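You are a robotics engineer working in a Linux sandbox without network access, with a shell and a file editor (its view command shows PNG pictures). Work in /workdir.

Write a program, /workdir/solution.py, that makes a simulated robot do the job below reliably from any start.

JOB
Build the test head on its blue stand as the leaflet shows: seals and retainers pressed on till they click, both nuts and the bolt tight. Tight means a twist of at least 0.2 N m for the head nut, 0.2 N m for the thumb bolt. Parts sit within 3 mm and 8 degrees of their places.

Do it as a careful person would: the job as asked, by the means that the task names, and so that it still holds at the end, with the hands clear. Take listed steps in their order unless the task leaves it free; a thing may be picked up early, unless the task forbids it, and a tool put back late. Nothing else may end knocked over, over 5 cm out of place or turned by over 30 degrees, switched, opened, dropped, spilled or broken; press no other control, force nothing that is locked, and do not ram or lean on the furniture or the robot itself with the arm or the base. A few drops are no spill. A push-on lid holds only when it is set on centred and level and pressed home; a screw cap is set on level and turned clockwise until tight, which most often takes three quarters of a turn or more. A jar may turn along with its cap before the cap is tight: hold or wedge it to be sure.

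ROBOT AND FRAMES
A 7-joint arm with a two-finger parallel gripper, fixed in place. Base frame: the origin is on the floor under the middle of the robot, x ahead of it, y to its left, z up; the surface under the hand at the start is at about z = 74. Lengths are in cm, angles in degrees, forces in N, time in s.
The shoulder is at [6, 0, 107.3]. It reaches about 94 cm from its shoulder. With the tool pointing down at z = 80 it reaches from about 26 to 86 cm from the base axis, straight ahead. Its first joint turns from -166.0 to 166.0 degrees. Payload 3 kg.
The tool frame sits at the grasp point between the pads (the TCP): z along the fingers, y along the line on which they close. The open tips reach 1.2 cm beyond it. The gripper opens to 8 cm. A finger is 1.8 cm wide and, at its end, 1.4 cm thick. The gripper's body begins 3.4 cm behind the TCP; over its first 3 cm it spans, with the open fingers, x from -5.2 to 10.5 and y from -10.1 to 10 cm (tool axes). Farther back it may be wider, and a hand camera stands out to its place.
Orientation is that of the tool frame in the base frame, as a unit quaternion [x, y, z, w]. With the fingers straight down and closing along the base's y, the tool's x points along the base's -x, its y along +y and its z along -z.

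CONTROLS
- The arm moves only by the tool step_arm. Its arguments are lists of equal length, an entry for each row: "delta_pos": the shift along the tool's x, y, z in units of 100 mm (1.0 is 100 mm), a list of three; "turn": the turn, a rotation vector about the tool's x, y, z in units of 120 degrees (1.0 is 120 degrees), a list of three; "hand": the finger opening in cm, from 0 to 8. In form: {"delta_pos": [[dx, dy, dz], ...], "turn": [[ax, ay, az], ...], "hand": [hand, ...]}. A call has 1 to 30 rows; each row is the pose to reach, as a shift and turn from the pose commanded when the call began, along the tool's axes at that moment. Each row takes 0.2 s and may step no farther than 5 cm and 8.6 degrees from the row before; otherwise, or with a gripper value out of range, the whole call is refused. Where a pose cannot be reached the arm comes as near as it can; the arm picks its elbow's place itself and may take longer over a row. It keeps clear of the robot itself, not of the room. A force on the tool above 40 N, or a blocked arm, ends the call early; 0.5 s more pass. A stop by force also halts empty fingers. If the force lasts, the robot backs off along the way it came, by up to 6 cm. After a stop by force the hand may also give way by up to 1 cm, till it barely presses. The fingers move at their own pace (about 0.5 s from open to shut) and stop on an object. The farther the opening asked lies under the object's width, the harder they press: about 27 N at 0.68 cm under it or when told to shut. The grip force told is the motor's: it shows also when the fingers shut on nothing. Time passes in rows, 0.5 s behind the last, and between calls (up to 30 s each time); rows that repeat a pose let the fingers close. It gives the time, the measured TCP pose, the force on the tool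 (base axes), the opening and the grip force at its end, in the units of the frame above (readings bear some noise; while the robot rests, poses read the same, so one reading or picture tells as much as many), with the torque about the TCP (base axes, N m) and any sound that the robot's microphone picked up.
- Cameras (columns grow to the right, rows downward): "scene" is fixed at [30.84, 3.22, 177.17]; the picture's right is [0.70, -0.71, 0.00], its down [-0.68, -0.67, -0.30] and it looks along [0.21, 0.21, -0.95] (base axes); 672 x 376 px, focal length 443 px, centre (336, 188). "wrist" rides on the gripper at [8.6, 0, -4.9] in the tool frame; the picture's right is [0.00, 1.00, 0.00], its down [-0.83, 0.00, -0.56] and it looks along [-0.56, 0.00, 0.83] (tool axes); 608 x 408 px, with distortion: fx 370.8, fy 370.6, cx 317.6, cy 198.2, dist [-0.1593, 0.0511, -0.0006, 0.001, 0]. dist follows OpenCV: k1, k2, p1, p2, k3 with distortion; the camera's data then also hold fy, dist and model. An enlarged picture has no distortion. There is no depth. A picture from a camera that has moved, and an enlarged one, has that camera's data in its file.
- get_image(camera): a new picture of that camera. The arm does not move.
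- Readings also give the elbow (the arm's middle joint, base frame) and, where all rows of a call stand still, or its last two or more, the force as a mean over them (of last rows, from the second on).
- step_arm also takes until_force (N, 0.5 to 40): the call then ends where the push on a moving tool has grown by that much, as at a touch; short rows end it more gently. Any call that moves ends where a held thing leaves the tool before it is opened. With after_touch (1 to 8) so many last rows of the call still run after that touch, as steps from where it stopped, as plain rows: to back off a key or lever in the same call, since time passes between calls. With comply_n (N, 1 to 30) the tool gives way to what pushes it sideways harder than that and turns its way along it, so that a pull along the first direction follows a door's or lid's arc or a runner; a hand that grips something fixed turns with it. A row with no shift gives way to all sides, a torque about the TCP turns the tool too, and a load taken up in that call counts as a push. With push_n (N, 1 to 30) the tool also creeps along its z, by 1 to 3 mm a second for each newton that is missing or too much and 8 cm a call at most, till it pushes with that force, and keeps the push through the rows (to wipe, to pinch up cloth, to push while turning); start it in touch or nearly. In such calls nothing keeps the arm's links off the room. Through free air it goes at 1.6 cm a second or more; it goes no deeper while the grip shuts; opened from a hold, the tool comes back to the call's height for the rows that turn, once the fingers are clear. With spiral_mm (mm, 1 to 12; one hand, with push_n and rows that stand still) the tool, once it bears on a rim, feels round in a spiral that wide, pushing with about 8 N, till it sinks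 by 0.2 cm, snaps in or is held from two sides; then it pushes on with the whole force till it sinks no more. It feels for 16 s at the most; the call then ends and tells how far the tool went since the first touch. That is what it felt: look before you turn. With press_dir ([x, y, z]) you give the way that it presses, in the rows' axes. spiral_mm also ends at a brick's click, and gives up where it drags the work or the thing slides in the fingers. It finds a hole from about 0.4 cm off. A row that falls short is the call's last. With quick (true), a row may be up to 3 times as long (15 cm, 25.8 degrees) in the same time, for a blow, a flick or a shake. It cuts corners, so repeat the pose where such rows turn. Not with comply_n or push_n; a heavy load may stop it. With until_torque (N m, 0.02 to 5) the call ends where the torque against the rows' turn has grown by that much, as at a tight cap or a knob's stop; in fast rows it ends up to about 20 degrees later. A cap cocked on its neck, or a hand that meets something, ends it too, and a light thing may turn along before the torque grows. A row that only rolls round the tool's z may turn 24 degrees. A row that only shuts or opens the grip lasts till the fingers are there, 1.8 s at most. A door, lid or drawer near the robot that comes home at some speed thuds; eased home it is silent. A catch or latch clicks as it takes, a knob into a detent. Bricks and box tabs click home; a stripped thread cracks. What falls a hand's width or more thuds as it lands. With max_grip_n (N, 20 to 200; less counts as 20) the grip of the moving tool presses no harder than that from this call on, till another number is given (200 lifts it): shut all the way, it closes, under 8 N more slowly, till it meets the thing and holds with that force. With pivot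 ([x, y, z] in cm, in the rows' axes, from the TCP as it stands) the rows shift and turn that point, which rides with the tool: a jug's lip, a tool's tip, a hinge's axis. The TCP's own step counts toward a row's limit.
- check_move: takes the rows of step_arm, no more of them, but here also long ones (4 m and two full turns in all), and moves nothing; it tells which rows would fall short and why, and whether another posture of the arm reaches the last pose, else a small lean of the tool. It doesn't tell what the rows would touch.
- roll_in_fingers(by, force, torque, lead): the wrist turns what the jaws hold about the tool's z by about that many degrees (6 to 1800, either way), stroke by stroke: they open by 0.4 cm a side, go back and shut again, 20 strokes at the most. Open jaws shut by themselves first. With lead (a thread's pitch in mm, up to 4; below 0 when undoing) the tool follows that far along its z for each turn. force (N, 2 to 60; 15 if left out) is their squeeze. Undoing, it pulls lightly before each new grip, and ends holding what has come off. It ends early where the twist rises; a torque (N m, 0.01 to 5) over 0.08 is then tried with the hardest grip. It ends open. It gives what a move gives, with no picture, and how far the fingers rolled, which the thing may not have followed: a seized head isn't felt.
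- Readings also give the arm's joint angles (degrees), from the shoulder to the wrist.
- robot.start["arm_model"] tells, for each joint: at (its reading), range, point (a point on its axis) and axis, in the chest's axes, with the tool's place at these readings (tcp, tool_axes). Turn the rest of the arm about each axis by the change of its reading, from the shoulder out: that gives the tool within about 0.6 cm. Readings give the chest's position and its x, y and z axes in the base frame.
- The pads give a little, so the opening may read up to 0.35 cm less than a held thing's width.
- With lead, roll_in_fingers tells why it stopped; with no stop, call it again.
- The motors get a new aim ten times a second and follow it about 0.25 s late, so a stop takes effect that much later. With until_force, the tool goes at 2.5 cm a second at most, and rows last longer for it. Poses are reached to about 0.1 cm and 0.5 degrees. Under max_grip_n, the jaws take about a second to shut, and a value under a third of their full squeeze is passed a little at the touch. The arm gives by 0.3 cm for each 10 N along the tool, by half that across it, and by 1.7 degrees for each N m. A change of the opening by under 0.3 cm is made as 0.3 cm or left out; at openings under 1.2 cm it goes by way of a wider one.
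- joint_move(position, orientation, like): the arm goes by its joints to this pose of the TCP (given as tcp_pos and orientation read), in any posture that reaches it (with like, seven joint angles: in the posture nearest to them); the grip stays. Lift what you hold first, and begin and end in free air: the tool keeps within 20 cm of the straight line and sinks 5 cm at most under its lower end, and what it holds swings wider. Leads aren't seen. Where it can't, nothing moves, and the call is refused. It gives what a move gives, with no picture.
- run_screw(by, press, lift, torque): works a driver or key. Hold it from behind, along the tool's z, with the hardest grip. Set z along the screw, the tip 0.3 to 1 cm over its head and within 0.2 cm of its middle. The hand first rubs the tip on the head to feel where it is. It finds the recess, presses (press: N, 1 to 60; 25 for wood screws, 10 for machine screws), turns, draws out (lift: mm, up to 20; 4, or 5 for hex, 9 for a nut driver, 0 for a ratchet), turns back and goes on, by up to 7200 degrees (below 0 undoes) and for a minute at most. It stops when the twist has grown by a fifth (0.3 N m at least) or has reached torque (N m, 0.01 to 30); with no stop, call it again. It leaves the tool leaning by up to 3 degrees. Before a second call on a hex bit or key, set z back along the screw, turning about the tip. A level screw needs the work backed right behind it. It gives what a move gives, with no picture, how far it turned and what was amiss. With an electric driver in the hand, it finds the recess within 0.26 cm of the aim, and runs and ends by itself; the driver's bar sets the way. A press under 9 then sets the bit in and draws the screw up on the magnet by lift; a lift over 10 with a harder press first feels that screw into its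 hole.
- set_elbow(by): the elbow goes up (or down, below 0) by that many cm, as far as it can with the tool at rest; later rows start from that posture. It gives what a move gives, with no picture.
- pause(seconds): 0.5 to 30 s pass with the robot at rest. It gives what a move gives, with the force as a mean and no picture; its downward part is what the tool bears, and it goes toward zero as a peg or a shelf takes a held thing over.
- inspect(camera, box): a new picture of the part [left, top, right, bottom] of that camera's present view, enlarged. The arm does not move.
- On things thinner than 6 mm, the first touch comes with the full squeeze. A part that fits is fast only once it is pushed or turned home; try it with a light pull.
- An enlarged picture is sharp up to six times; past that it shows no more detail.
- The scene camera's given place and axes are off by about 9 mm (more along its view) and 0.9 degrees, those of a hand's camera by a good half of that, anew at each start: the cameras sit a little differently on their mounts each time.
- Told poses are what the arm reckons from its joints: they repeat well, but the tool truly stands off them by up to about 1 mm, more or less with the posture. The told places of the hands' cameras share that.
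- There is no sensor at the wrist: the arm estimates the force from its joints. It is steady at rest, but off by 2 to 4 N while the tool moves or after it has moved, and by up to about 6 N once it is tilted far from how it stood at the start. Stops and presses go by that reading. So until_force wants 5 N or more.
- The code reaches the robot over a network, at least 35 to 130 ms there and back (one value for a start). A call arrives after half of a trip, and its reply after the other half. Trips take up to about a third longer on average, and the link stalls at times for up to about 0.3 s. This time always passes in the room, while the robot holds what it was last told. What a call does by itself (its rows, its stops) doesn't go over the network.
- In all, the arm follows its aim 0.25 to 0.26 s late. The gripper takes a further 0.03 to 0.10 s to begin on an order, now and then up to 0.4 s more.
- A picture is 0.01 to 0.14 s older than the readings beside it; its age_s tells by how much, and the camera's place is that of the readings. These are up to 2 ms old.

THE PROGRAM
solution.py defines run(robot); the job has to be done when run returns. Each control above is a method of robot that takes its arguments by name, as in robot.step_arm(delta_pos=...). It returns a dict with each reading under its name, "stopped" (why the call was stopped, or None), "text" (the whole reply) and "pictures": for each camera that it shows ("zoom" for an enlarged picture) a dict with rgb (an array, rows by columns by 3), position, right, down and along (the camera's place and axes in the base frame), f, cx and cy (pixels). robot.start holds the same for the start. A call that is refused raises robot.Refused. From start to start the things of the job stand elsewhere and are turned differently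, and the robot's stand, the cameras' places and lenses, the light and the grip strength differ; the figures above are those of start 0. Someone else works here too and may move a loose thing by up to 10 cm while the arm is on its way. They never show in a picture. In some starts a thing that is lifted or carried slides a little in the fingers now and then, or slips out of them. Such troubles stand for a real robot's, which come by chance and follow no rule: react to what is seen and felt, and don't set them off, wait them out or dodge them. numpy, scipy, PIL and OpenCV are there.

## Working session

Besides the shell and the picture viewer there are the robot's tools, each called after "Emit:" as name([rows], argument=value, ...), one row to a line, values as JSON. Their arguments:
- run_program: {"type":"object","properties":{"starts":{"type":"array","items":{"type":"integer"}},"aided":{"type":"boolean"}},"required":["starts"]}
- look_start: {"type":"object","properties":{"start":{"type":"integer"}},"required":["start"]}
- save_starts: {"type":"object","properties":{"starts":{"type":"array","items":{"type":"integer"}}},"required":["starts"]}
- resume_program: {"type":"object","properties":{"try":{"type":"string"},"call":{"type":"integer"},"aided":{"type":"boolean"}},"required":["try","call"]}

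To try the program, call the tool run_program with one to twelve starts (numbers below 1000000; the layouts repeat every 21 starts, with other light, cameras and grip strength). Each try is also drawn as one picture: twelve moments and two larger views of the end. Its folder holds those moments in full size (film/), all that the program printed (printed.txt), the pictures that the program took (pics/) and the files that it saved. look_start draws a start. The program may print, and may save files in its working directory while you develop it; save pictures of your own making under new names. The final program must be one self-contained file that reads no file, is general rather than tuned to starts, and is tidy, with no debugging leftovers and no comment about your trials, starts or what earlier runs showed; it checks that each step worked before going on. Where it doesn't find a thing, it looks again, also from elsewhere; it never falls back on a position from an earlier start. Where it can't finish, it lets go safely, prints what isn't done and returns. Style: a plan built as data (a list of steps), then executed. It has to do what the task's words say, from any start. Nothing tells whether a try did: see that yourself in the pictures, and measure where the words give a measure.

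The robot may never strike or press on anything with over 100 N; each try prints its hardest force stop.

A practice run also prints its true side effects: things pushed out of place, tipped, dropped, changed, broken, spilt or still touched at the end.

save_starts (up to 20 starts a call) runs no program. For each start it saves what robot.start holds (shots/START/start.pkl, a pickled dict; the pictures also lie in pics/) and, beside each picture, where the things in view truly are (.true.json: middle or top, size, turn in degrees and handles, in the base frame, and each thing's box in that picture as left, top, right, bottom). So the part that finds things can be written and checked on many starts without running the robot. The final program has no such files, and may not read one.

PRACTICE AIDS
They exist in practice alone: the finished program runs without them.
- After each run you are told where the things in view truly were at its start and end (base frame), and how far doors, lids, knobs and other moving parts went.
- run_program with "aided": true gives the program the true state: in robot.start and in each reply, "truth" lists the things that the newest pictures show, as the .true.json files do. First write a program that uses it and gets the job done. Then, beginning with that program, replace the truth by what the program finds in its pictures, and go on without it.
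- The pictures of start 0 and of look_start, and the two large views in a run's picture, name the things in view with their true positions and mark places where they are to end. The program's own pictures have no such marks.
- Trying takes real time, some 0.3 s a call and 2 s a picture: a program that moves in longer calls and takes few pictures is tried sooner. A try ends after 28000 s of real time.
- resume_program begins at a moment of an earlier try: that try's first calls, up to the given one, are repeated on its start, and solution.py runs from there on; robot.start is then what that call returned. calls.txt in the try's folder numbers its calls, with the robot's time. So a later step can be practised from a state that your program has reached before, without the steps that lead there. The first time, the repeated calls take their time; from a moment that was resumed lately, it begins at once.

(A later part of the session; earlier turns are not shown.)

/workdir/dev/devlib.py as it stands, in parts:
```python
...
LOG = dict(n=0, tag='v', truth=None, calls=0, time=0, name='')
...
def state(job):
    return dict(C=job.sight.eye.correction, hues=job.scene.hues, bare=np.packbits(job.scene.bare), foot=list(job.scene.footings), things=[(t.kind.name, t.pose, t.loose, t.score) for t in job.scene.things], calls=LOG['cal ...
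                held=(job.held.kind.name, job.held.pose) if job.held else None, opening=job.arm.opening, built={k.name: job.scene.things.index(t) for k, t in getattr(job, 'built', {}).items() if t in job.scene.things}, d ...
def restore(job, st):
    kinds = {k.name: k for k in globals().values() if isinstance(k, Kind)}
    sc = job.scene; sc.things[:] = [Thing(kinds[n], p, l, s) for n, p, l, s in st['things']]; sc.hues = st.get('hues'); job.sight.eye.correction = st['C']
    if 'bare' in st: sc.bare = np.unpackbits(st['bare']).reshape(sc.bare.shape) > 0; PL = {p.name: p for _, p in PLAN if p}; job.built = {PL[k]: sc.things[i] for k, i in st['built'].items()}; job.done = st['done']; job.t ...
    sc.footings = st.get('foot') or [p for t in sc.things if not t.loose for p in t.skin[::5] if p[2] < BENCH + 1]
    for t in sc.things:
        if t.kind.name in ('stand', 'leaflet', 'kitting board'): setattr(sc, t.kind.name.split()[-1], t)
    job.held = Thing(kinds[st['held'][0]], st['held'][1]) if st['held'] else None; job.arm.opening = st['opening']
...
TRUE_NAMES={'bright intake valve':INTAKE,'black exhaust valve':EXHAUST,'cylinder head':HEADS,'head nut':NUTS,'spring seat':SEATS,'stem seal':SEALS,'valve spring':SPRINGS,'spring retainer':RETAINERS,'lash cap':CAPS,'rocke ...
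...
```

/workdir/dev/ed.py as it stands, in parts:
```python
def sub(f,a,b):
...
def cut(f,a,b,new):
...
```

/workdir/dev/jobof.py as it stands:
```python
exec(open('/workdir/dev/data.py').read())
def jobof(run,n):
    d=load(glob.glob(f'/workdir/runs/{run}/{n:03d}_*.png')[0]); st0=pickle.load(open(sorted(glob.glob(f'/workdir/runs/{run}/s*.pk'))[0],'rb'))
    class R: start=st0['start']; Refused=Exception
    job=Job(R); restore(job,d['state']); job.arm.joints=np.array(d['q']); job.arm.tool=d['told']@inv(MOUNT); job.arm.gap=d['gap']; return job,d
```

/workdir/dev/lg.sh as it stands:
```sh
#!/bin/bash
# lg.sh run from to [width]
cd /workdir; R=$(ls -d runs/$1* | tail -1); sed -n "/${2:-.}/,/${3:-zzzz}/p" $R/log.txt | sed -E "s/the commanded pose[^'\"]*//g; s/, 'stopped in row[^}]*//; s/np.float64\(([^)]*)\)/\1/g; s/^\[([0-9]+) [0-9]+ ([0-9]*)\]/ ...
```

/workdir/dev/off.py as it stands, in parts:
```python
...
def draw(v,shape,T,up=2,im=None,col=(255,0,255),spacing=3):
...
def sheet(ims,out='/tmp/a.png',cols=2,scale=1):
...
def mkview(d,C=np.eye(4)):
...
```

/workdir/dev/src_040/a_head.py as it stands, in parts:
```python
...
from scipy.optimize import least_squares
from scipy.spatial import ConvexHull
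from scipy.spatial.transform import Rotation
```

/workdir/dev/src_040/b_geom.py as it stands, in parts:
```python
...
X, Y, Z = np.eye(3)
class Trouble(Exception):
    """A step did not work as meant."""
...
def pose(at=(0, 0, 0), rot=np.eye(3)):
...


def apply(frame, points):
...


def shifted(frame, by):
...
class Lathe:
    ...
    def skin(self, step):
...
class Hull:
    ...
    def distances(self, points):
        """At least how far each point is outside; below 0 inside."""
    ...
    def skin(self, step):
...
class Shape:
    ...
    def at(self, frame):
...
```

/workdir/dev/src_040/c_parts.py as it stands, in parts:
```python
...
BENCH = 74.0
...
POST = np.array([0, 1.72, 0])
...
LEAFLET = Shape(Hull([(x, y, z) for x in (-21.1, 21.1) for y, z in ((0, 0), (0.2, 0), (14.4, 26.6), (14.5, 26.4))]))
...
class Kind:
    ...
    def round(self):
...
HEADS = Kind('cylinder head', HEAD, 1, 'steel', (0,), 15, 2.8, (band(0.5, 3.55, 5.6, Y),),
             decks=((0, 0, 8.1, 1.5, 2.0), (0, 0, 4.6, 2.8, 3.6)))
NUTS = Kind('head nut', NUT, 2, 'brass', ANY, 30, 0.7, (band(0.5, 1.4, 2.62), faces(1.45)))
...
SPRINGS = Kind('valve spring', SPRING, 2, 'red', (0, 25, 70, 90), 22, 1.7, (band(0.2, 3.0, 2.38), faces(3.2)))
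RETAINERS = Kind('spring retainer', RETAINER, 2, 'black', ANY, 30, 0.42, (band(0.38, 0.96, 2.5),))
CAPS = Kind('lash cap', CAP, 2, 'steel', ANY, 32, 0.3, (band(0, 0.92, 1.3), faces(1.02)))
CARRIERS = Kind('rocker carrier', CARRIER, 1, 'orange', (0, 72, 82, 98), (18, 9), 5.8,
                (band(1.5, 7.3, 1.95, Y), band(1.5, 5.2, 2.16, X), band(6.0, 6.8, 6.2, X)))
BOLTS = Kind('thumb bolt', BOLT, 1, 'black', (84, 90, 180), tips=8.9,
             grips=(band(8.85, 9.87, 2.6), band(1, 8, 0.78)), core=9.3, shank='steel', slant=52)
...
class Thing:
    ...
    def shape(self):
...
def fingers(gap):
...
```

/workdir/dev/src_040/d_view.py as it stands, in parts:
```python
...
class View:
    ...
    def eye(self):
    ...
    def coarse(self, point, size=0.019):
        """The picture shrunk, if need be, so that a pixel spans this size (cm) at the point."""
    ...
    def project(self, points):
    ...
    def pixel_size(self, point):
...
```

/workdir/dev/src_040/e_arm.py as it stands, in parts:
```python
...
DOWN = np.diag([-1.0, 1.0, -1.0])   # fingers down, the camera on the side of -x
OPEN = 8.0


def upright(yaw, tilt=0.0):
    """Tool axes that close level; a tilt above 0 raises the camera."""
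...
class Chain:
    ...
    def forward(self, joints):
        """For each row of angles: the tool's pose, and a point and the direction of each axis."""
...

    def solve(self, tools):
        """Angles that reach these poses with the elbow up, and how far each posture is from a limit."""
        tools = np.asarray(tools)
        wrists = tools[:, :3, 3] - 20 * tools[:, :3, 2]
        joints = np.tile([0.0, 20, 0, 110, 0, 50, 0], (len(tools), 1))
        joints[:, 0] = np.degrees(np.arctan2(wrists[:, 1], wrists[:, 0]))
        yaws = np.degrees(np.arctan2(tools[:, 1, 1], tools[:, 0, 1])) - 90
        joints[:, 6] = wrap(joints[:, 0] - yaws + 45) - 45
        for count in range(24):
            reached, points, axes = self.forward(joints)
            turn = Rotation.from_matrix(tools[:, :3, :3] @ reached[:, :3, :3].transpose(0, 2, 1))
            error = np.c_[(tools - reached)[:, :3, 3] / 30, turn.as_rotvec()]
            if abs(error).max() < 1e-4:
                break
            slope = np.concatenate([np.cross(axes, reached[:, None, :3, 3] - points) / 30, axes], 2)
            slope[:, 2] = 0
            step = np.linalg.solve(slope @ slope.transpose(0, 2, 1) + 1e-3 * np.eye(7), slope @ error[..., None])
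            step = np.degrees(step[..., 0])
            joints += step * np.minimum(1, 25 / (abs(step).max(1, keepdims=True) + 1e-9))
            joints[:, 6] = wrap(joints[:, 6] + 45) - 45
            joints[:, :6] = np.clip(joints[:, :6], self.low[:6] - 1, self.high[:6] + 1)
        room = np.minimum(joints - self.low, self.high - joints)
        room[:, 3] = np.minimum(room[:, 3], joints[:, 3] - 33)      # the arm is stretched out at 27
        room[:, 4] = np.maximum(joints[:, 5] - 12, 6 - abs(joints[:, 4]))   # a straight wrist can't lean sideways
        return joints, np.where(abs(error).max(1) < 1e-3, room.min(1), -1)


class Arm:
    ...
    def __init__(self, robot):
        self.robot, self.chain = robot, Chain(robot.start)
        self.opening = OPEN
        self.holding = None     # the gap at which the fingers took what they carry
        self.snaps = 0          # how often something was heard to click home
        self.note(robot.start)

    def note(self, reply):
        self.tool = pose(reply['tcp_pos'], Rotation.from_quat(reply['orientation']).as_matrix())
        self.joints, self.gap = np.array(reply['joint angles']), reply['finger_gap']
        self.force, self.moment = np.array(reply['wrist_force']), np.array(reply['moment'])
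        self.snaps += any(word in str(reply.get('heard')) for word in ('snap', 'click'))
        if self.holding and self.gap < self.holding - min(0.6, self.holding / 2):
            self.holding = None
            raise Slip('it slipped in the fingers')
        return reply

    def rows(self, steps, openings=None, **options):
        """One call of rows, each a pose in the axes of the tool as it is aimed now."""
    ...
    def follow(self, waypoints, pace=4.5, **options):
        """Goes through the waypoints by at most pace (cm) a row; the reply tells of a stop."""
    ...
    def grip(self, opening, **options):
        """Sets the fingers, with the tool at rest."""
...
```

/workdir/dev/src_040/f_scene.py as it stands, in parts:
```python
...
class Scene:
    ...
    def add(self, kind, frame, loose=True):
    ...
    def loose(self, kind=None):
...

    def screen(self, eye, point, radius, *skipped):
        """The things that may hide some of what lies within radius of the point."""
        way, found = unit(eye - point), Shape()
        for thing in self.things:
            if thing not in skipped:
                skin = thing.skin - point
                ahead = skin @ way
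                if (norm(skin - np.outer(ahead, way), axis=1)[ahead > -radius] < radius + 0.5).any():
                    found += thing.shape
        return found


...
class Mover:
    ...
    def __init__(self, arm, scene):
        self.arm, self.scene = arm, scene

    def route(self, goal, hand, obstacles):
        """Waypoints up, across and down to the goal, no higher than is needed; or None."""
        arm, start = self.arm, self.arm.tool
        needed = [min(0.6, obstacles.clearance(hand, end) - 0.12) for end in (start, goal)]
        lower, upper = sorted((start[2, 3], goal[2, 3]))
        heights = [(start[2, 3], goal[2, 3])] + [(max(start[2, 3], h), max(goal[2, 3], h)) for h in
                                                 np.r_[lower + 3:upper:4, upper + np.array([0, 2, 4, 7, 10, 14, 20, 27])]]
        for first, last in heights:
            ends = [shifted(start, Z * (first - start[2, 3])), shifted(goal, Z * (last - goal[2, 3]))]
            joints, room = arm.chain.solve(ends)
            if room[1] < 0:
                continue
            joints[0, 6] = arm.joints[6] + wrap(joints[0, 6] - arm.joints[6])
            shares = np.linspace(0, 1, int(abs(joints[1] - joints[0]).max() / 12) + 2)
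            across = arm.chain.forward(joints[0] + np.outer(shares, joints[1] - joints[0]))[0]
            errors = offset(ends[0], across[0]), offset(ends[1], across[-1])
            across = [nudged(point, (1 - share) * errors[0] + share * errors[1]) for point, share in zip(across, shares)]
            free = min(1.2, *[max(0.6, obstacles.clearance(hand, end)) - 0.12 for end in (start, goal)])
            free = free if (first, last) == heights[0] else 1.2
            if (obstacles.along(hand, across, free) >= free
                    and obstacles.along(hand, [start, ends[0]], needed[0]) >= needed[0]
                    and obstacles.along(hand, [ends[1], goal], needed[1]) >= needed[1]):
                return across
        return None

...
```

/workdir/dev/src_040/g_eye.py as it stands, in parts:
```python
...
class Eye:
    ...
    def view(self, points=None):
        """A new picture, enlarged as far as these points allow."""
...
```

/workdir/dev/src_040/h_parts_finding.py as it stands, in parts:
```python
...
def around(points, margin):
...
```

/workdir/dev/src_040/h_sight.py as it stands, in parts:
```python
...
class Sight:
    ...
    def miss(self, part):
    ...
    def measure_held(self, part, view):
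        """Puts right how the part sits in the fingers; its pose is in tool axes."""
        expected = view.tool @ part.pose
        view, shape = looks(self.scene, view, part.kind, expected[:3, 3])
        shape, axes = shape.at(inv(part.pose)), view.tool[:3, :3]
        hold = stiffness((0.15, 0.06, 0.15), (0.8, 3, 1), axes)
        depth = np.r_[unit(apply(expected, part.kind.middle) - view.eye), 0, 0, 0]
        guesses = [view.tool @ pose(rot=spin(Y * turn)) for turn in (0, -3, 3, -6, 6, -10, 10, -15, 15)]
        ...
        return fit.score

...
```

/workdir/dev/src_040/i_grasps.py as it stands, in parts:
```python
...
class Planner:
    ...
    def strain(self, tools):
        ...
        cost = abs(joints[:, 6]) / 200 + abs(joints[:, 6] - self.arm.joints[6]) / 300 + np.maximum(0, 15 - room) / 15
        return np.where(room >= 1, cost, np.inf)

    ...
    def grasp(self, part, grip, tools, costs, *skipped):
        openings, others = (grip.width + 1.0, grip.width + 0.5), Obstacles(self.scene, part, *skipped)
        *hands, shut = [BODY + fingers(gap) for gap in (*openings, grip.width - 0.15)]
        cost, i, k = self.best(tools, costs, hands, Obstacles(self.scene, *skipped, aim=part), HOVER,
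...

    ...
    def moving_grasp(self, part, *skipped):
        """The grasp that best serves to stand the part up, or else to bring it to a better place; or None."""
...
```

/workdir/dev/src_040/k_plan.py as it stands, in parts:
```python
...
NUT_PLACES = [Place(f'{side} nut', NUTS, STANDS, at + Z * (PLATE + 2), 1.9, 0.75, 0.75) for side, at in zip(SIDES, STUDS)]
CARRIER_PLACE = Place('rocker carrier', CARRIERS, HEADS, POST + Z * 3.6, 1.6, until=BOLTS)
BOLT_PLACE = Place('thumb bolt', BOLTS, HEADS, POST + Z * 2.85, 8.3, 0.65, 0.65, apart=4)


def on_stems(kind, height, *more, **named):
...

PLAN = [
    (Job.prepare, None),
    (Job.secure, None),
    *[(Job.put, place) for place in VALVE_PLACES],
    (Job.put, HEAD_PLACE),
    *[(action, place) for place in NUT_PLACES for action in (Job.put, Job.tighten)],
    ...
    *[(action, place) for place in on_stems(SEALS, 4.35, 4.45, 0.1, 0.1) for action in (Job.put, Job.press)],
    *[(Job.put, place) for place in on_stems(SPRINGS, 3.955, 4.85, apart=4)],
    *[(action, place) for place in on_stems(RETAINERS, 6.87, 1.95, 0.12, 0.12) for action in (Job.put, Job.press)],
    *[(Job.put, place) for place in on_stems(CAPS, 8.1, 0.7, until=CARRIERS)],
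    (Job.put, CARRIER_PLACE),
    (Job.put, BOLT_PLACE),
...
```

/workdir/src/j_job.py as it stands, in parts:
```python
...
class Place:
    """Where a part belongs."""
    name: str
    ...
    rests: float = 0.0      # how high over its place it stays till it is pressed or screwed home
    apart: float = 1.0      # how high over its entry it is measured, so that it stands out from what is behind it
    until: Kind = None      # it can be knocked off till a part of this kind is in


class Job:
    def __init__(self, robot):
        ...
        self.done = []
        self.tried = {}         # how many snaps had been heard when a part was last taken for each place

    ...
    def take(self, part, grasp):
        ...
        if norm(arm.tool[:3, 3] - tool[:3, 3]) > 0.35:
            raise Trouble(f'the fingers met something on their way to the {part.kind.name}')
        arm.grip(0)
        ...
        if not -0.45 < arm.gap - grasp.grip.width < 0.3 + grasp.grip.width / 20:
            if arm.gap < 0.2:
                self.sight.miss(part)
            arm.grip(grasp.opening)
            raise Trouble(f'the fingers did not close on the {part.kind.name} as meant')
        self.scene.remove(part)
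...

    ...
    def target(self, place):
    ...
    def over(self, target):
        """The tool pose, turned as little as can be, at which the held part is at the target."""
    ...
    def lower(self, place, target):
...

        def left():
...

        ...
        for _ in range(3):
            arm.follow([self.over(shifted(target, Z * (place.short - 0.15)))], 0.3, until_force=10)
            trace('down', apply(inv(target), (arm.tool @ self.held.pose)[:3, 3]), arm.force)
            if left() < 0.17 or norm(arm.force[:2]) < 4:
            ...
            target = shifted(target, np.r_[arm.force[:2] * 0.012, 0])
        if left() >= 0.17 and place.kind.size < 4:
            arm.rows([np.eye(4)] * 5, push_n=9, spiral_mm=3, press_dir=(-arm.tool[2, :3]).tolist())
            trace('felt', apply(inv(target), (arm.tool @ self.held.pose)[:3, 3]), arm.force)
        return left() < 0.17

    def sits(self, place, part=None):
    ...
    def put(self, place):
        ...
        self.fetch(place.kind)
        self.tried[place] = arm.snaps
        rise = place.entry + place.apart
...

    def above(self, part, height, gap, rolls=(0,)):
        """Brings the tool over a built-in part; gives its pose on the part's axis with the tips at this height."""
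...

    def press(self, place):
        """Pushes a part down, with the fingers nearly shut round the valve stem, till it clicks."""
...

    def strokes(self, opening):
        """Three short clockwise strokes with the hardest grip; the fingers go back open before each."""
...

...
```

View /tmp/a.png

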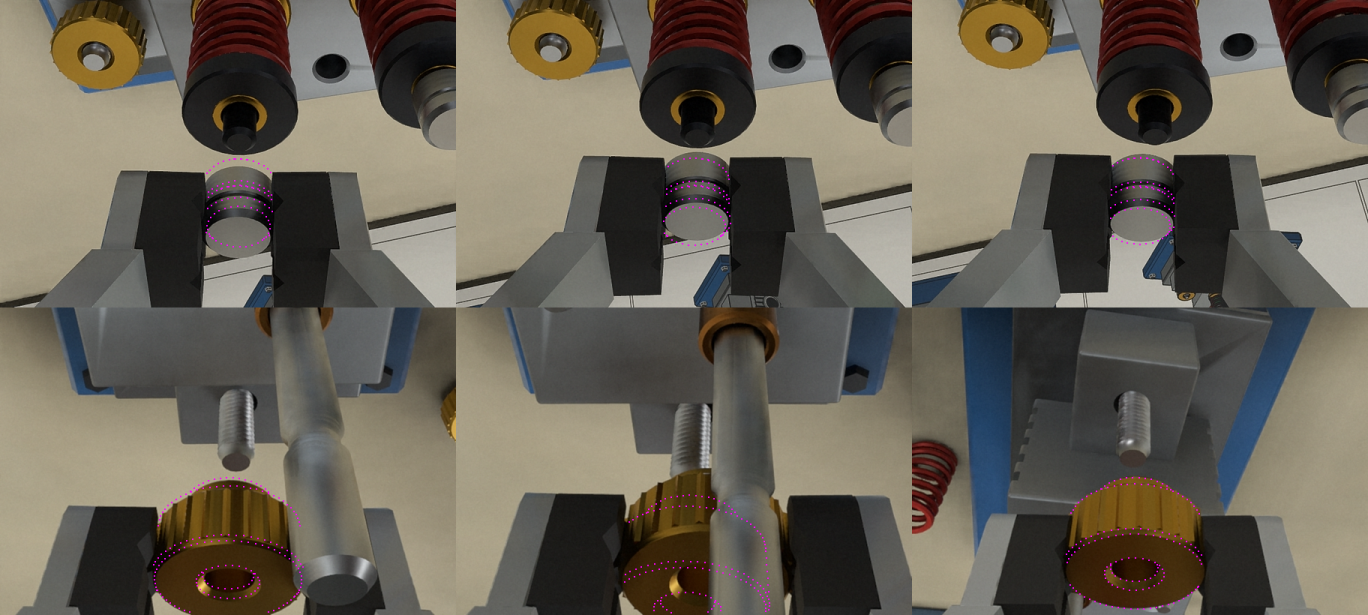

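```bash
cd /workdir; cat > /tmp/t.py <<'E'
exec(open('/workdir/dev/jobof.py').read())
def trace(*a): print(*a)
for run,n in (('040_start61',80),('040_start61',88)):
  for scr in (0,1):
    job,d=jobof(run,n); v=mkview(d,d['state']['C']); h=job.held; LOG['truth']=d['truth']; v.tool=job.arm.tool
    place=NUT_PLACES[0]; pts=np.r_[apply(job.arm.tool@h.pose,h.kind.shape.skin()),around(job.target(place)[:3,3],2.5)]
    v=v.coarse((pts.min(0)+pts.max(0))/2); print(v.size, v.pixel_size(job.arm.tool[:3,3]))
    v.screen=v.hand=fingers(d['gap']).at(job.arm.tool)
    if scr: v.screen=v.hand+job.scene.screen(v.eye,apply(job.arm.tool@h.pose,h.kind.middle),2)
    job.sight.measure_held(h,v)
    ims=[draw(v,h.kind.shape,job.arm.tool@h.pose,up=1,spacing=8)]
job,d=jobof('040_start52',88)
q=np.array([d['q']]); T,P,A=job.arm.chain.forward(q); print(q); print(P[0]); print(A[0]); print(T[0])
L=job.scene.leaflet; hull=LEAFLET.solids[0][0]
print(hull.distances(apply(inv(L.pose),P[0])))
print(job.arm.chain.points, job.arm.chain.axes, job.arm.chain.zero)
E
OMP_NUM_THREADS=1 python3 /tmp/t.py; grep -n "blocked" runs/0[34]*/log.txt | cut -c1-170 | head -20
```

```text
[538 363] 0.013219314028946239
   held head nut 0.23 0.40 0.33 slid 0.47 [-0.87 -0.28 -0.03] [-0.25  0.02 -0.3 ] | err [-0.3   0.82 -0.03] t1
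[538 363] 0.013219314028946239
   held head nut 0.23 0.42 0.34 slid 0.46 [-0.87 -0.29 -0.02] [-0.29 -0.   -0.3 ] | err [-0.31  0.83 -0.03] t1
[608 410] 0.012900585924469042
   held head nut 0.80 0.80 0.80 slid 0.05 [0.01 0.04 0.01] [ 0.56 -0.26 -0.  ] | err [ 0.07 -0.05  0.03] t0
[608 410] 0.012900585924469042
   held head nut 0.80 0.80 0.80 slid 0.05 [0.01 0.04 0.01] [ 0.56 -0.26 -0.  ] | err [ 0.07 -0.05  0.03] t0
[[  61.4   50.6   -6.2   89.9 -103.4   17.   -53.3]]
[[  6.02   0.01 107.29]
 [  6.02   0.01 107.29]
 [ 17.71  21.45 127.35]
 [ 20.98  25.59 121.01]
 [ 39.3   50.52  96.8 ]
 [ 39.3   50.52  96.8 ]
 [ 39.61  58.9   85.77]]
[[ 0.    0.    1.  ]
 [-0.88  0.48  0.  ]
 [ 0.37  0.68  0.63]
 [-0.84  0.54 -0.08]
 [ 0.4   0.5  -0.77]
 [-0.16 -0.78 -0.6 ]
 [ 0.64  0.37 -0.67]]
[[ 0.58  0.5   0.64 46.06]
 [ 0.33 -0.87  0.37 62.65]
 [ 0.75 -0.   -0.67 79.1 ]
 [ 0.    0.    0.    1.  ]]
[83.85 83.85 73.18 65.59 27.44 27.44 17.06]
[[  6.02   0.01 107.29]
 [  6.02   0.01 107.29]
 [ -4.11  -0.16 137.22]
 [  3.7   -0.01 139.87]
 [ 40.76   0.67 126.88]
 [ 40.76   0.67 126.88]
 [ 49.56   0.83 116.17]] [[ 0.    0.    1.  ]
 [-0.02  1.    0.  ]
 [-0.32 -0.01  0.95]
 [-0.02  1.   -0.  ]
 [ 0.85  0.02 -0.52]
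 [-0.02  1.   -0.  ]
 [-0.   -0.   -1.  ]] [  0.94 -18.7    0.13 140.14   0.04  58.58   1.03]
runs/040_start52/log.txt:114:[227 506 088]    >> step_arm {'stopped': 'row 6: the arm was blocked (forearm on something outside)', 'hardest press of base, trunk or arm so
runs/040_start52/log.txt:129:[238 531 092]    >> step_arm {'stopped': 'row 1: the arm was blocked (forearm on something outside)', 'hardest press of base, trunk or arm so
runs/040_start52/log.txt:141:[249 567 096]    >> step_arm {'stopped': 'row 3: the arm was blocked', 'hardest press of base, trunk or arm so far': '45 N'} []
runs/040_start52/log.txt:142:[250 568 096]    >> step_arm {'stopped': 'row 7: the arm was blocked (forearm on something outside)', 'hardest press of base, trunk or arm so
runs/040_start52/log.txt:212:[353 780 144]    >> step_arm {'stopped': 'row 3: the arm was blocked (forearm on something outside)', 'hardest press of base, trunk or arm so
```

```bash
cd /workdir; cat > dev/t7.py <<'E'
exec(open('/workdir/dev/jobof.py').read())
import re
cases=[]
for run in sorted(glob.glob('/workdir/runs/039_*')+glob.glob('/workdir/runs/04[0-9]_*')):
    seen=set()
    for l in open(run+'/log.txt'):
        if '=====' in l: tag=l
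        m=re.match(r'\[\d+ \d+ (\d+)\]\s+held (.*?) 0\.',l)
        if m and tag not in seen: seen.add(tag); cases.append((os.path.basename(run),int(m[1]),m[2]))
PL={p.name.replace(' ','_'):p for _,p in PLAN if p}
def one(c):
    job,d=jobof(c[0],c[1]); v=mkview(d,d['state']['C']); h=job.held; v.tool=job.arm.tool
    place=PL[d['name'][8:]]; pts=np.r_[apply(job.arm.tool@h.pose,h.kind.shape.skin()),around(job.target(place)[:3,3],2.5)]
    v=v.coarse((pts.min(0)+pts.max(0))/2); v.screen=v.hand=fingers(d['gap']).at(job.arm.tool)
    p0=h.pose.copy(); s=job.sight.measure_held(h,v)
    ts=[t for t in d['truth'] or [] if TRUE_NAMES.get(t['name']) is h.kind and 'centre' in t]
    e=None
    if ts:
        t=min(ts,key=lambda t:norm(t['centre']-job.arm.tool[:3,3])); e=apply(h.pose,h.kind.middle)-apply(inv(job.arm.tool),t['centre'])
    return c,s,e,apply(h.pose,h.kind.middle)-apply(p0,h.kind.middle)
with Pool(2) as p: R=p.map(one,cases)
print(len(R))
for k in sorted({c[2] for c,*_ in R}):
    rs=[r for r in R if r[0][2]==k]; E=np.array([r[2] for r in rs if r[2] is not None and norm(r[2])<3])
    print(k,len(rs),'score %.2f min %.2f'%(np.median([r[1] for r in rs]),min(r[1] for r in rs)),'err',E.mean(0).round(2),E.std(0).round(2))
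for c,s,e,m in R:
    if s<0.42 or (e is not None and 3>norm(e)>0.24): print(c,'%.2f'%s,None if e is None else e.round(2),'moved',m.round(2))
E
time OMP_NUM_THREADS=1 python3 dev/t7.py
```

```text
300
cylinder head 20 score 0.63 min 0.36 err [-0.02 -0.01  0.01] [0.1  0.06 0.09]
exhaust valve 20 score 0.73 min 0.59 err [-0.04 -0.03  0.04] [0.07 0.07 0.06]
head nut 40 score 0.71 min 0.57 err [-0.06 -0.02  0.02] [0.15 0.12 0.05]
intake valve 20 score 0.70 min 0.65 err [-0.06 -0.    0.02] [0.08 0.09 0.07]
lash cap 35 score 0.74 min 0.65 err [ 0.04 -0.02  0.01] [0.14 0.08 0.04]
rocker carrier 17 score 0.65 min 0.49 err [-0.04 -0.01 -0.01] [0.06 0.08 0.05]
spring retainer 35 score 0.72 min 0.58 err [-0.06 -0.01  0.02] [0.08 0.1  0.05]
spring seat 38 score 0.64 min 0.55 err [-0.06 -0.03  0.03] [0.07 0.08 0.05]
stem seal 38 score 0.71 min 0.61 err [-0.   -0.02  0.02] [0.09 0.08 0.04]
valve spring 37 score 0.63 min 0.48 err [-0.04 -0.03  0.07] [0.09 0.08 0.07]
('039_start26', 76, 'head nut') 0.69 [ 0.17 -0.2   0.07] moved [ 0.01 -0.16  0.03]
('039_start26', 129, 'valve spring') 0.55 [-0.17 -0.11  0.14] moved [-0.13 -0.    0.06]
('039_start28', 69, 'head nut') 0.81 [-0.14  0.3   0.04] moved [-0.03  0.18  0.  ]
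('040_start43', 163, 'spring retainer') 0.68 [ 0.1  -0.24  0.03] moved [-0.05 -0.06 -0.04]
('040_start43', 177, 'lash cap') 0.77 [0.74 0.03 0.01] moved [ 0.62  0.08 -0.01]
('040_start50', 167, 'valve spring') 0.57 [-0.09  0.05  0.24] moved [-0.15  0.03  0.12]
('040_start52', 50, 'intake valve') 0.70 [-0.17  0.16  0.12] moved [-0.06  0.03 -0.07]
('040_start52', 57, 'exhaust valve') 0.76 [-0.12  0.03  0.26] moved [ 0.03 -0.05  0.04]
('040_start52', 62, 'cylinder head') 0.45 [-0.26 -0.04  0.18] moved [ 0.02 -0.04 -0.  ]
('040_start52', 67, 'head nut') 0.60 [-0.37  0.01  0.18] moved [-0.06  0.04 -0.09]
('040_start55', 142, 'spring retainer') 0.75 [0.07 0.28 0.1 ] moved [0.07 0.26 0.05]
('040_start57', 50, 'intake valve') 0.70 [-0.02 -0.06  0.27] moved [ 0.01 -0.03  0.04]
('040_start57', 142, 'spring retainer') 0.80 [-0.2  -0.13  0.12] moved [-0.09 -0.03 -0.11]
('040_start57', 180, 'rocker carrier') 0.49 [-0.21 -0.04  0.15] moved [ 0.02 -0.02 -0.04]
('040_start60', 75, 'cylinder head') 0.36 [-0.13 -0.01 -0.31] moved [-0.04 -0.02  0.33]
('040_start60', 132, 'valve spring') 0.67 [ 0.06 -0.22  0.08] moved [ 0. -0. -0.]
('040_start60', 139, 'valve spring') 0.48 [-0.28 -0.14  0.08] moved [-0.08  0.01  0.11]
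('040_start61', 80, 'head nut') 0.75 [-0.8  -0.35  0.02] moved [-0.87 -0.27 -0.03]
real	0m15.015s
user	0m28.166s
sys	0m0.493s
```

```bash
cd /workdir; dev/lg.sh 040_start43 "===== put intake lash cap 0" "===== put rocker" 170 | grep -E "held|down|felt|gripped|grasp"; cat > /tmp/t.py <<'E'
exec(open('/workdir/dev/jobof.py').read())
def trace(*a): print(*a)
ims=[]
for run,n in (('040_start61',80),('040_start43',177),('040_start60',75)):
    job,d=jobof(run,n); v=mkview(d,d['state']['C']); h=job.held; LOG['truth']=d['truth']; v.tool=job.arm.tool
    v.screen=v.hand=fingers(d['gap']).at(job.arm.tool)
    im=draw(v,h.kind.shape,job.arm.tool@h.pose,up=2,spacing=6,col=(0,255,0))
    job.sight.measure_held(h,v.coarse(job.arm.tool[:3,3]))
    im=draw(v,h.kind.shape,job.arm.tool@h.pose,up=2,spacing=6,im=im)
    c=(v.project(apply(job.arm.tool@h.pose,h.kind.middle))*2).astype(int); 
    ims.append(np.pad(im,((300,300),(300,300),(0,0)))[c[1]+50:c[1]+550,c[0]+20:c[0]+580] if n!=75 else cv2.resize(im,None,fx=.6,fy=.6))
sheet(ims,cols=3,scale=.7)
E
OMP_NUM_THREADS=1 python3 /tmp/t.py
```

```text
529 168 at grasp [-.04 -.01 .07] [-.1 1.8 .4] tilt 6 -6
530 168 gripped lash cap 1.16 [-.2 1.7 .4]
535 168 set down lash cap [33.99 56.96 74.49] lean 1 [1.1 1.2 -.1]
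545 171 at grasp [.02 -.03 .] [.2 .5 -1.1] tilt 0 None
546 171 gripped lash cap 1.16 [.1 .4 -1.2]
549 172 held lash cap .80 .80 .80 slid .05 [-.03 . -.04] [-.46 1.29 .01] | err [-.13 -.15 .04] t1
551 172 down [.03 .05 .05] [-1.2 .7 3.7]
563 176 at grasp [-.02 -.06 .03] [.5 1.5 .7] tilt 0 None
564 176 gripped lash cap 1.16 [.7 1.4 1.1]
568 177 held lash cap .36 .68 .68 slid .35 [.59 .1 -.01] [.7 1.8 -.11] | err [-.55 -.5 -.] t1
570 177 down [-.06 .07 .64] [.1 1.3 .2]
571 177 >> step_arm {'stopped': 'row 5: it sank and bears again, or is held from two sides', 'the tool went since the first touch': [-.35, -.33, -.6]}
571 177 felt [-.07 -.38 .04] [.9 1.1 -.2]
   held head nut 0.25 0.43 0.31 slid 0.47 [-0.84 -0.28 -0.04] [-0.16  0.13 -0.3 ] | err [-0.28  0.8  -0.01] t1
   held lash cap 0.40 0.71 0.72 slid 0.35 [0.55 0.09 0.02] [ 0.66  1.96 -0.11] | err [-0.52 -0.47 -0.03] t1
   held cylinder head 0.23 0.35 0.34 slid 0.27 [0.09 0.01 0.33] [ 0.97 -4.45  0.42] | err [ 0.08 -0.1   0.31] t1
```

View /tmp/a.png

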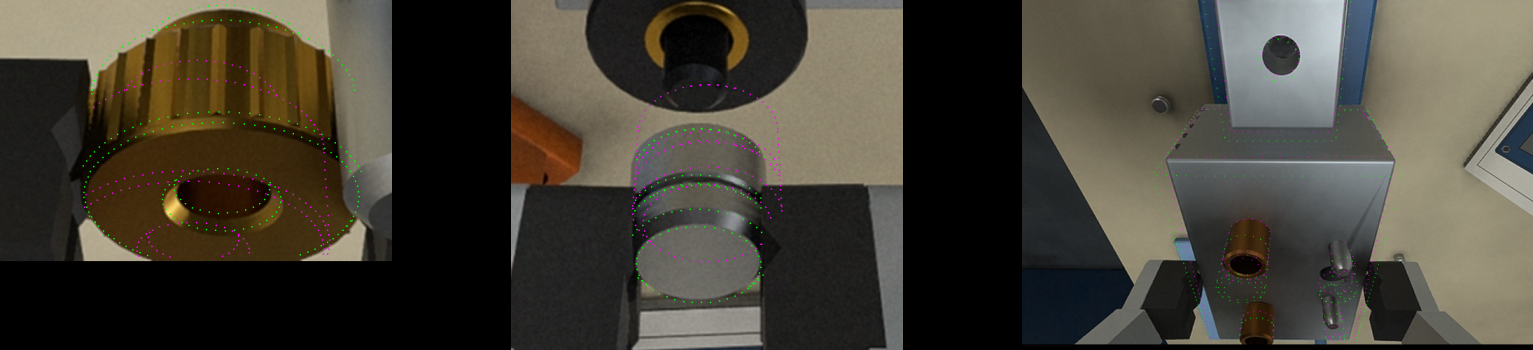

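```bash
cd /workdir; cat > /tmp/e.py <<'E'
exec(open('/workdir/dev/ed.py').read())
sub('h','''shape.at(inv(part.pose)), view.tool[:3, :3]''','''shape.at(part.pose), view.tool[:3, :3]''')
E
python3 /tmp/e.py; OMP_NUM_THREADS=1 python3 dev/t7.py
```

```text
300
cylinder head 20 score 0.64 min 0.37 err [-0.03 -0.01  0.01] [0.1  0.06 0.08]
exhaust valve 20 score 0.73 min 0.60 err [-0.03 -0.03  0.04] [0.07 0.07 0.06]
head nut 40 score 0.71 min 0.58 err [-0.03 -0.02  0.02] [0.09 0.07 0.05]
intake valve 20 score 0.71 min 0.65 err [-0.04 -0.03  0.02] [0.08 0.08 0.05]
lash cap 35 score 0.74 min 0.67 err [ 0.03 -0.02  0.01] [0.09 0.07 0.04]
rocker carrier 17 score 0.67 min 0.49 err [-0.02 -0.01 -0.01] [0.08 0.08 0.05]
spring retainer 35 score 0.72 min 0.58 err [-0.06 -0.02  0.02] [0.08 0.08 0.05]
spring seat 38 score 0.65 min 0.55 err [-0.06 -0.03  0.03] [0.07 0.08 0.05]
stem seal 38 score 0.71 min 0.61 err [-0.   -0.03  0.02] [0.09 0.08 0.04]
valve spring 37 score 0.62 min 0.44 err [-0.02 -0.03  0.05] [0.09 0.08 0.07]
('040_start50', 167, 'valve spring') 0.57 [-0.08  0.05  0.24] moved [-0.15  0.03  0.11]
('040_start52', 57, 'exhaust valve') 0.76 [-0.14  0.08  0.24] moved [0.01 0.   0.02]
('040_start52', 62, 'cylinder head') 0.47 [-0.3  -0.02  0.14] moved [-0.02 -0.02 -0.03]
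('040_start52', 67, 'head nut') 0.58 [-0.36 -0.04  0.2 ] moved [-0.05 -0.   -0.07]
('040_start57', 142, 'spring retainer') 0.79 [-0.18 -0.12  0.14] moved [-0.07 -0.01 -0.09]
('040_start57', 180, 'rocker carrier') 0.49 [-0.21 -0.04  0.15] moved [ 0.02 -0.02 -0.03]
('040_start60', 75, 'cylinder head') 0.37 [-0.13 -0.01 -0.31] moved [-0.03 -0.02  0.33]
('040_start60', 132, 'valve spring') 0.65 [ 0.06 -0.22  0.08] moved [ 0. -0. -0.]
('040_start60', 139, 'valve spring') 0.48 [-0.27 -0.15  0.08] moved [-0.07  0.01  0.11]
```

```bash
cd /workdir; cat runs/*/log.txt | grep -o "'heard': '[^']*'" | sort | uniq -c; grep -l "pop" runs/*/log.txt; cat dev/t4.py | head -40
```

```text
      2 'heard': 'pop'
     88 'heard': 'snap'
      5 'heard': 'thud'
      1 'heard': 'thud, thud, thud'
runs/039_start28/log.txt
runs/040_start57/log.txt
# planner on the true scenes of the data set
exec(open('/workdir/dev/data.py').read())
def work(run):
    st=dict(load(sorted(glob.glob(run+'/*_wide.png'))[0])['state'],start=pickle.load(open(RUNS[0]+'/end.pk','rb'))['start'])
    class R: start=st['start']; Refused=Exception
    job=Job(R); restore(job,st); sc=job.scene; out=[]
    sc.hues=hues_of(run); job.sight.tell=lambda *a:None
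    for f in sorted(glob.glob(run+'/*_wide.png')): job.sight.scan(opened(f)[0])
    for k,t in enumerate(parts_of(run)):
        kind=TN[t['name']]; c=np.array(t['centre'])
        if t['tilt']==0 and kind.round: sc.add(kind,pose((*c[:2],t['foot_top_z'][0]))); continue
        f=glob.glob(run+'/*_close%02d.png'%k)
        if not f: out.append('no picture '+kind.name); continue
        v=opened(f[0])[0].coarse(c); L=layers(sc,v,c); p=c
        if kind.core:
            m=L['part']&(norm(v.ground(BENCH+1)-c,axis=2)<6)&~grown(v.silhouette(sc.stand.shape),3); d=cv2.distanceTransform(m.astype(np.uint8),cv2.DIST_L2,3); p=v.on_level(np.array(np.unravel_index(d.argmax(),d.shape)[::-1]),BENCH+1)
        fit=identify(sc,v,kind,p); sc.add(kind,fit.pose).score=fit.score
    sc.footings+=[p.middle for p in sc.loose()]
    for p in sc.loose():
        t0=time.time(); g=job.planner.building_grasp(p)
        if not g:
            g=job.planner.moving_grasp(p); s='%s r%.0f lean%.0f sc%.2f:'%(p.kind.name.split()[-1],norm(p.middle[:2]),p.lean,p.score)
            if g:
                held=replace(p,pose=inv(g.tool)@p.pose); job.arm.tool=g.tool
                try: T=job.planner.setting_down(held,g.tilt,g.grip.width+1.6); th=Thing(p.kind,T@held.pose); s+=' tilt %.0f>%.0f w%.1f lean>%.0f drop %.2f r%.0f'%(np.degrees(np.arcsin(g.tool[2,0])),g.tilt,g.grip.width,th.lean,th.skin[:,2].min()-BENCH,norm(th.middle[:2]))
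                except Trouble as e: s+=' NO SPOT'
            else: b=job.planner.blocker(p); s+=' BLOCKED by %s'%(b and b.kind.name)
            out.append(s+' %.1fs'%(time.time()-t0))
    return run[-2:]+' (%d) '%len(sc.loose())+'\n   '.join(out)
if __name__=='__main__':
    with Pool(2) as P: print('\n'.join(P.map(work,[r for r in RUNS if r[-2:] in sys.argv[1:]],1)))
```

```bash
cd /workdir; dev/lg.sh 039_start28 . zzz 180 | grep -B8 -A10 "'pop'"
```

```text
389 127 measure valve spring .81 [.02 .08 -.02] lean 1 | err [.01 -.02 .03] t0
391 128 measure valve spring .77 [.01 .07 -.02] lean 1 | err [.01 .04 .01] t0
393 128 at grasp [.03 .03 -.07] [-.4 -.4 -.4] tilt 0 None
394 128 gripped valve spring 2.35 [-.3 -.7 -.4]
397 129 held valve spring .61 .61 .61 slid .17 [.1 .03 .14] [.13 -6.72 .03] | err [.11 .06 -.1] t1
397 129 drift .67 [.03 .05 .03]
399 129 >> step_arm {'stopped': 'row 19: FORCE'}
399 129 down [.02 .06 .44] [-.5 -.2 -1.2]
400 129 >> step_arm {'stopped': 'row 5: it sank and bears again, or is held from two sides', 'the tool went since the first touch': [.07, .07, -.15], 'heard': 'pop'}
400 129 felt [.06 .16 -.21] [-.5 -1.1 -.2]
401 129 >> step_arm {'heard': 'snap'}
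404 130 drift .66 [. .05 .01]
404 130 on axis valve spring .71 .63 [-.06 -.07 .03] lean 4.7 | err [-.01 . -.03] t0
405 130 SAVED s18 call 405
405 130 ===== put intake spring retainer 0
407 131 board .30 .74 [-.15 -.1 -.19]
408 132 measure spring retainer .83 [-.06 -.06 .01] lean 0 | err [.05 .03 .02] t0
410 133 measure spring retainer .79 [.04 -.01 -.01] lean 0 | err [.09 .03 .01] t0
412 133 at grasp [-.03 .01 -.04] [.3 -1.1 -1.5] tilt 0 None
```

```bash
cd /workdir; cat > /tmp/e.py <<'E'
exec(open('/workdir/dev/ed.py').read())
sub('a','from scipy.spatial import ConvexHull','from scipy.spatial import ConvexHull, KDTree')
sub('e','''        self.snaps = 0          # how often something was heard to click home
''','''        self.clicks = []        # what was heard, and where: True for a click home, False for a pop
''')
sub('e','''        self.snaps += any(word in str(reply.get('heard')) for word in ('snap', 'click'))
''','''        self.clicks += [('pop' not in sound, self.tool[:2, 3]) for sound in str(reply.get('heard')).split(',')
                        if any(word in sound for word in ('snap', 'click', 'pop'))]
''')
sub('e','''OPEN = 8.0
''','''OPEN = 8.0
FOREARM = np.array([(0, 0), (0, 5), (0, 9.5), (-8, 8), (-16, 5), (-24, 0)])    # from the wrist, along axes 5 and 6
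FOREARM_RADIUS = 6.8        # balls of this size round those points cover the forearm
''')
sub('e','''    def solve(self, tools):''','''    def forearm(self, joints):
        _, points, axes = self.forward(joints)
        return points[:, 5, None] + FOREARM @ axes[:, 4:6]

    def solve(self, tools):''')
sub('f','''    def screen(self, eye, point''','''    def keeps_off(self, forearms):
        """Which of these places of the forearm touch neither the bench nor anything on it."""
        points = np.concatenate([thing.skin[::5] for thing in self.things] + [-Z[None] * 100])
        distances = KDTree(points).query(forearms, distance_upper_bound=2 * FOREARM_RADIUS)[0]
        return np.minimum(distances, forearms[..., 2] - BENCH).min(1) > FOREARM_RADIUS

    def screen(self, eye, point''')
sub('f','''            across = arm.chain.forward(joints[0] + np.outer(shares, joints[1] - joints[0]))[0]
''','''            postures = joints[0] + np.outer(shares, joints[1] - joints[0])
            if not self.scene.keeps_off(arm.chain.forearm(postures[1:])).all():
                continue
            across = arm.chain.forward(postures)[0]
''')
sub('i','''        self.arm, self.scene = arm, scene

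    def strain''','''        self.arm, self.scene = arm, scene
        self.failed = []        # the tool poses of grasps that did not work

    def strain''')
sub('i','''        return np.where(room >= 1, cost, np.inf)''','''        return np.where((room >= 1) & self.scene.keeps_off(self.arm.chain.forearm(joints)), cost, np.inf)''')
sub('i','''        *hands, shut = [''','''        for tool in self.failed:
            alike = np.einsum('nij,ij->n', tools[:, :3, :3], tool[:3, :3]) > 1 + 2 * np.cos(np.radians(25))
            costs = costs + 3 * (alike & (norm(tools[:, :3, 3] - tool[:3, 3], axis=1) < 2))
        *hands, shut = [''')
sub('j','''            raise Trouble(f'the fingers met something''','''            self.planner.failed.append(tool)
            raise Trouble(f'the fingers met something''')
sub('j','''            if arm.gap < 0.2:
                self.sight.miss(part)
''','''            if arm.gap < 0.2:
                self.sight.miss(part)
            self.planner.failed.append(tool)
''')
sub('j','''    apart: float = 1.0 ''','''    slack: float = 0.17     # how much higher it may be let go, if it gets no farther
    apart: float = 1.0 ''')
sub('j','''        self.tried = {}         # how many snaps had been heard''','''        self.tried = {}         # how many clicks had been heard''')
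sub('j','''            arm.follow([self.over(shifted(target, Z * (place.short - 0.15)))], 0.3, until_force=10)
''','''            heights = [height for height in (0.45, 0.3, 0.15, 0.02) if height < left()] + [-0.12]
            arm.follow([self.over(shifted(target, Z * (place.short + h))) for h in heights], 0.3, until_force=10)
''')
sub('j','''        if left() >= 0.17 and place.kind.size < 4:''','''        if left() >= place.slack and place.kind.size < 4:''')
sub('j','''        return left() < 0.17
''','''        return left() < place.slack
''')
sub('j','self.tried[place] = arm.snaps','self.tried[place] = len(arm.clicks)')
cut('j','    def press(self, place):','    def strokes(self','''    def clicked(self, place):
        """Whether the part at this place was heard to click home, and not to pop off since."""
        at = self.target(place)[:2, 3]
        return [home for home, where in self.arm.clicks[self.tried[place]:] if norm(where - at) < 2][-1:] == [True]

    def press(self, place, gap=0.95):
        """Pushes a part down, with the fingers nearly shut round the valve stem, till it clicks."""
        arm, part = self.arm, self.built[place]
        if not self.clicked(place):
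            tool = self.above(part, part.skin[:, 2].max(), gap + 0.15)
            arm.follow([shifted(tool, Z * 0.8)], 1)
            arm.grip(gap)
            arm.follow([shifted(tool, -Z * 0.5)], 0.2, until_force=6)
            for force in (14, 24, 30, 30):
                if not self.clicked(place):
                    arm.rows([np.eye(4)] * 8, push_n=force)
                    trace('push', force, '%.2f' % (arm.tool[2, 3] - tool[2, 3]), arm.force)
            arm.follow([shifted(arm.tool, Z * 0.6)], 1)
            arm.grip(2)
            arm.follow([shifted(arm.tool, Z * 3.5)], 2)
        if not self.clicked(place):
            raise Trouble(f'the {place.kind.name} has not clicked')
        part.pose = self.target(place)

    def recheck(self, place):
        """Presses a retainer home again, round its cap, if it has been heard to pop off."""
        self.press(place, 1.6)

''')
sub('k','''BOLT_PLACE = Place('thumb bolt', BOLTS, HEADS, POST + Z * 2.85, 8.3, 0.65, 0.65, apart=4)
''','''BOLT_PLACE = Place('thumb bolt', BOLTS, HEADS, POST + Z * 2.85, 8.3, 0.72, 0.7, 0.25, apart=4)
''')
sub('k','''

PLAN = [''','''

RETAINER_PLACES = on_stems(RETAINERS, 6.87, 1.95, 0.12, 0.12)
PLAN = [''')
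sub('k','on_stems(SPRINGS, 3.955, 4.85, apart=4)','on_stems(SPRINGS, 3.955, 4.85, slack=0.6, apart=4)')
sub('k','for place in on_stems(RETAINERS, 6.87, 1.95, 0.12, 0.12) for action','for place in RETAINER_PLACES for action')
sub('k','''on_stems(CAPS, 8.1, 0.7, until=CARRIERS)],
''','''on_stems(CAPS, 8.1, 0.7, slack=0.4, until=CARRIERS)],
    *[(Job.recheck, place) for place in RETAINER_PLACES],
''')
E
python3 /tmp/e.py; sed -i "s/snaps=getattr(job.arm, 'snaps', 0)/clicks=list(getattr(job.arm, 'clicks', []))/; s/job.arm.snaps = st\['snaps'\]/job.arm.clicks = st.get('clicks', [])/" dev/devlib.py
cat > /tmp/t.py <<'E'
exec(open('/workdir/dev/jobof.py').read())
job,d=jobof('040_start52',88)
nut=[p for p in job.scene.loose(NUTS)][0]; print(nut.middle,nut.lean)
t0=time.time(); g=job.planner.moving_grasp(nut); print(time.time()-t0, g and (g.tool[:3].round(2), g.tilt, g.grip.width))
T=job.arm.tool@pose(Z*5); j,r=job.arm.chain.solve([T]); print(j,r,job.scene.keeps_off(job.arm.chain.forearm(j)))
E
OMP_NUM_THREADS=1 python3 /tmp/t.py; OMP_NUM_THREADS=1 python3 dev/t4.py 21 22 23 24 25 26 27 28 29 30 31 32 33 34 35 36 37 38 39 40 2>&1 | cut -c1-120 | grep -E "BLOCK|NO SPOT|Error|no pic" 
```

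```text
[49.46 64.53 74.73] 179.84950606633535
4.982773780822754 (array([[-0.67, -0.71,  0.22, 49.31],
       [-0.67,  0.71,  0.22, 64.38],
       [-0.31,  0.  , -0.95, 75.73]]), np.int64(54), 2.62)
[[  54.95   60.1     0.     78.43 -102.     18.65  -60.02]] [6.65] [False]
   head r54 lean0 sc0.79: BLOCKED by intake valve 2.3s
26 (17) bolt r59 lean93 sc0.23: BLOCKED by None 0.4s
```

```bash
cd /workdir; for r in runs/03[1-9]_* runs/040_*; do [ -f $r/log.txt ] && grep -B3 "left the tool" $r/log.txt | sed -E "s/^\[([0-9]+) [0-9]+ ([0-9]*)\]/\1/; s/  +/ /g" | grep -E "gripped|left the|held" | cut -c1-90 | tr '\n' '|' | sed "s/step_arm//g; s/the held thing left the tool//g; s/^./$(basename $r) &/; s/$/\n/"; done
```

```text
031_start9 447 gripped stem seal 1.49 [-2.2 1.6 -1.3]|449 >>  {'stopped': 'row 5: ', 'heard': 'thud, thud, t|530 gripped stem seal 1.4 [0. 1. 0.4]|531 >>  {'stopped': 'row 4: '} []|
035_start11 232 gripped thumb bolt 2.44 [-0.1 0. -0.6]|233 >>  {'stopped': 'row 4: '} []|
035_start9 347 gripped rocker carrier 1.98 [-0.6 1.6 1.3]|349 >>  {'stopped': 'row 8: ', 'heard': 'thud'} []|597 gripped rocker carrier 2.01 [-0.3 0.8 1.1]|600 >>  {'stopped': 'row 2: '} []|
039_start21 111 gripped cylinder head 5.61 [ 0.9 -1. -1.9]|112 >>  {'stopped': 'row 4: '} []|
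039_start9 381 gripped spring retainer 2.36 [-0.2 -0.1 0.9]|383 >>  {'stopped': 'row 9: ', 'heard': 'thud'} []|
040_start43 97 gripped intake valve 0.62 [0.5 0.5 0.2]|99 >>  {'stopped': 'row 6: ', 'heard': 'thud'} []|
040_start50 76 gripped intake valve 0.62 [-0.5 1.7 2.2]|78 >>  {'stopped': 'row 1: '} []|182 gripped cylinder head 5.59 [-0.8 1.3 1.5]|183 >>  {'stopped': 'row 6: '} []|
040_start52 203 gripped head nut 2.46 [ 0.2 -1.4 0.9]|205 >>  {'stopped': 'row 3: '} []|
040_start61 75 gripped thumb bolt 2.48 [ 0.1 -0.4 1.6]|76 >>  {'stopped': 'row 4: '} []|
```

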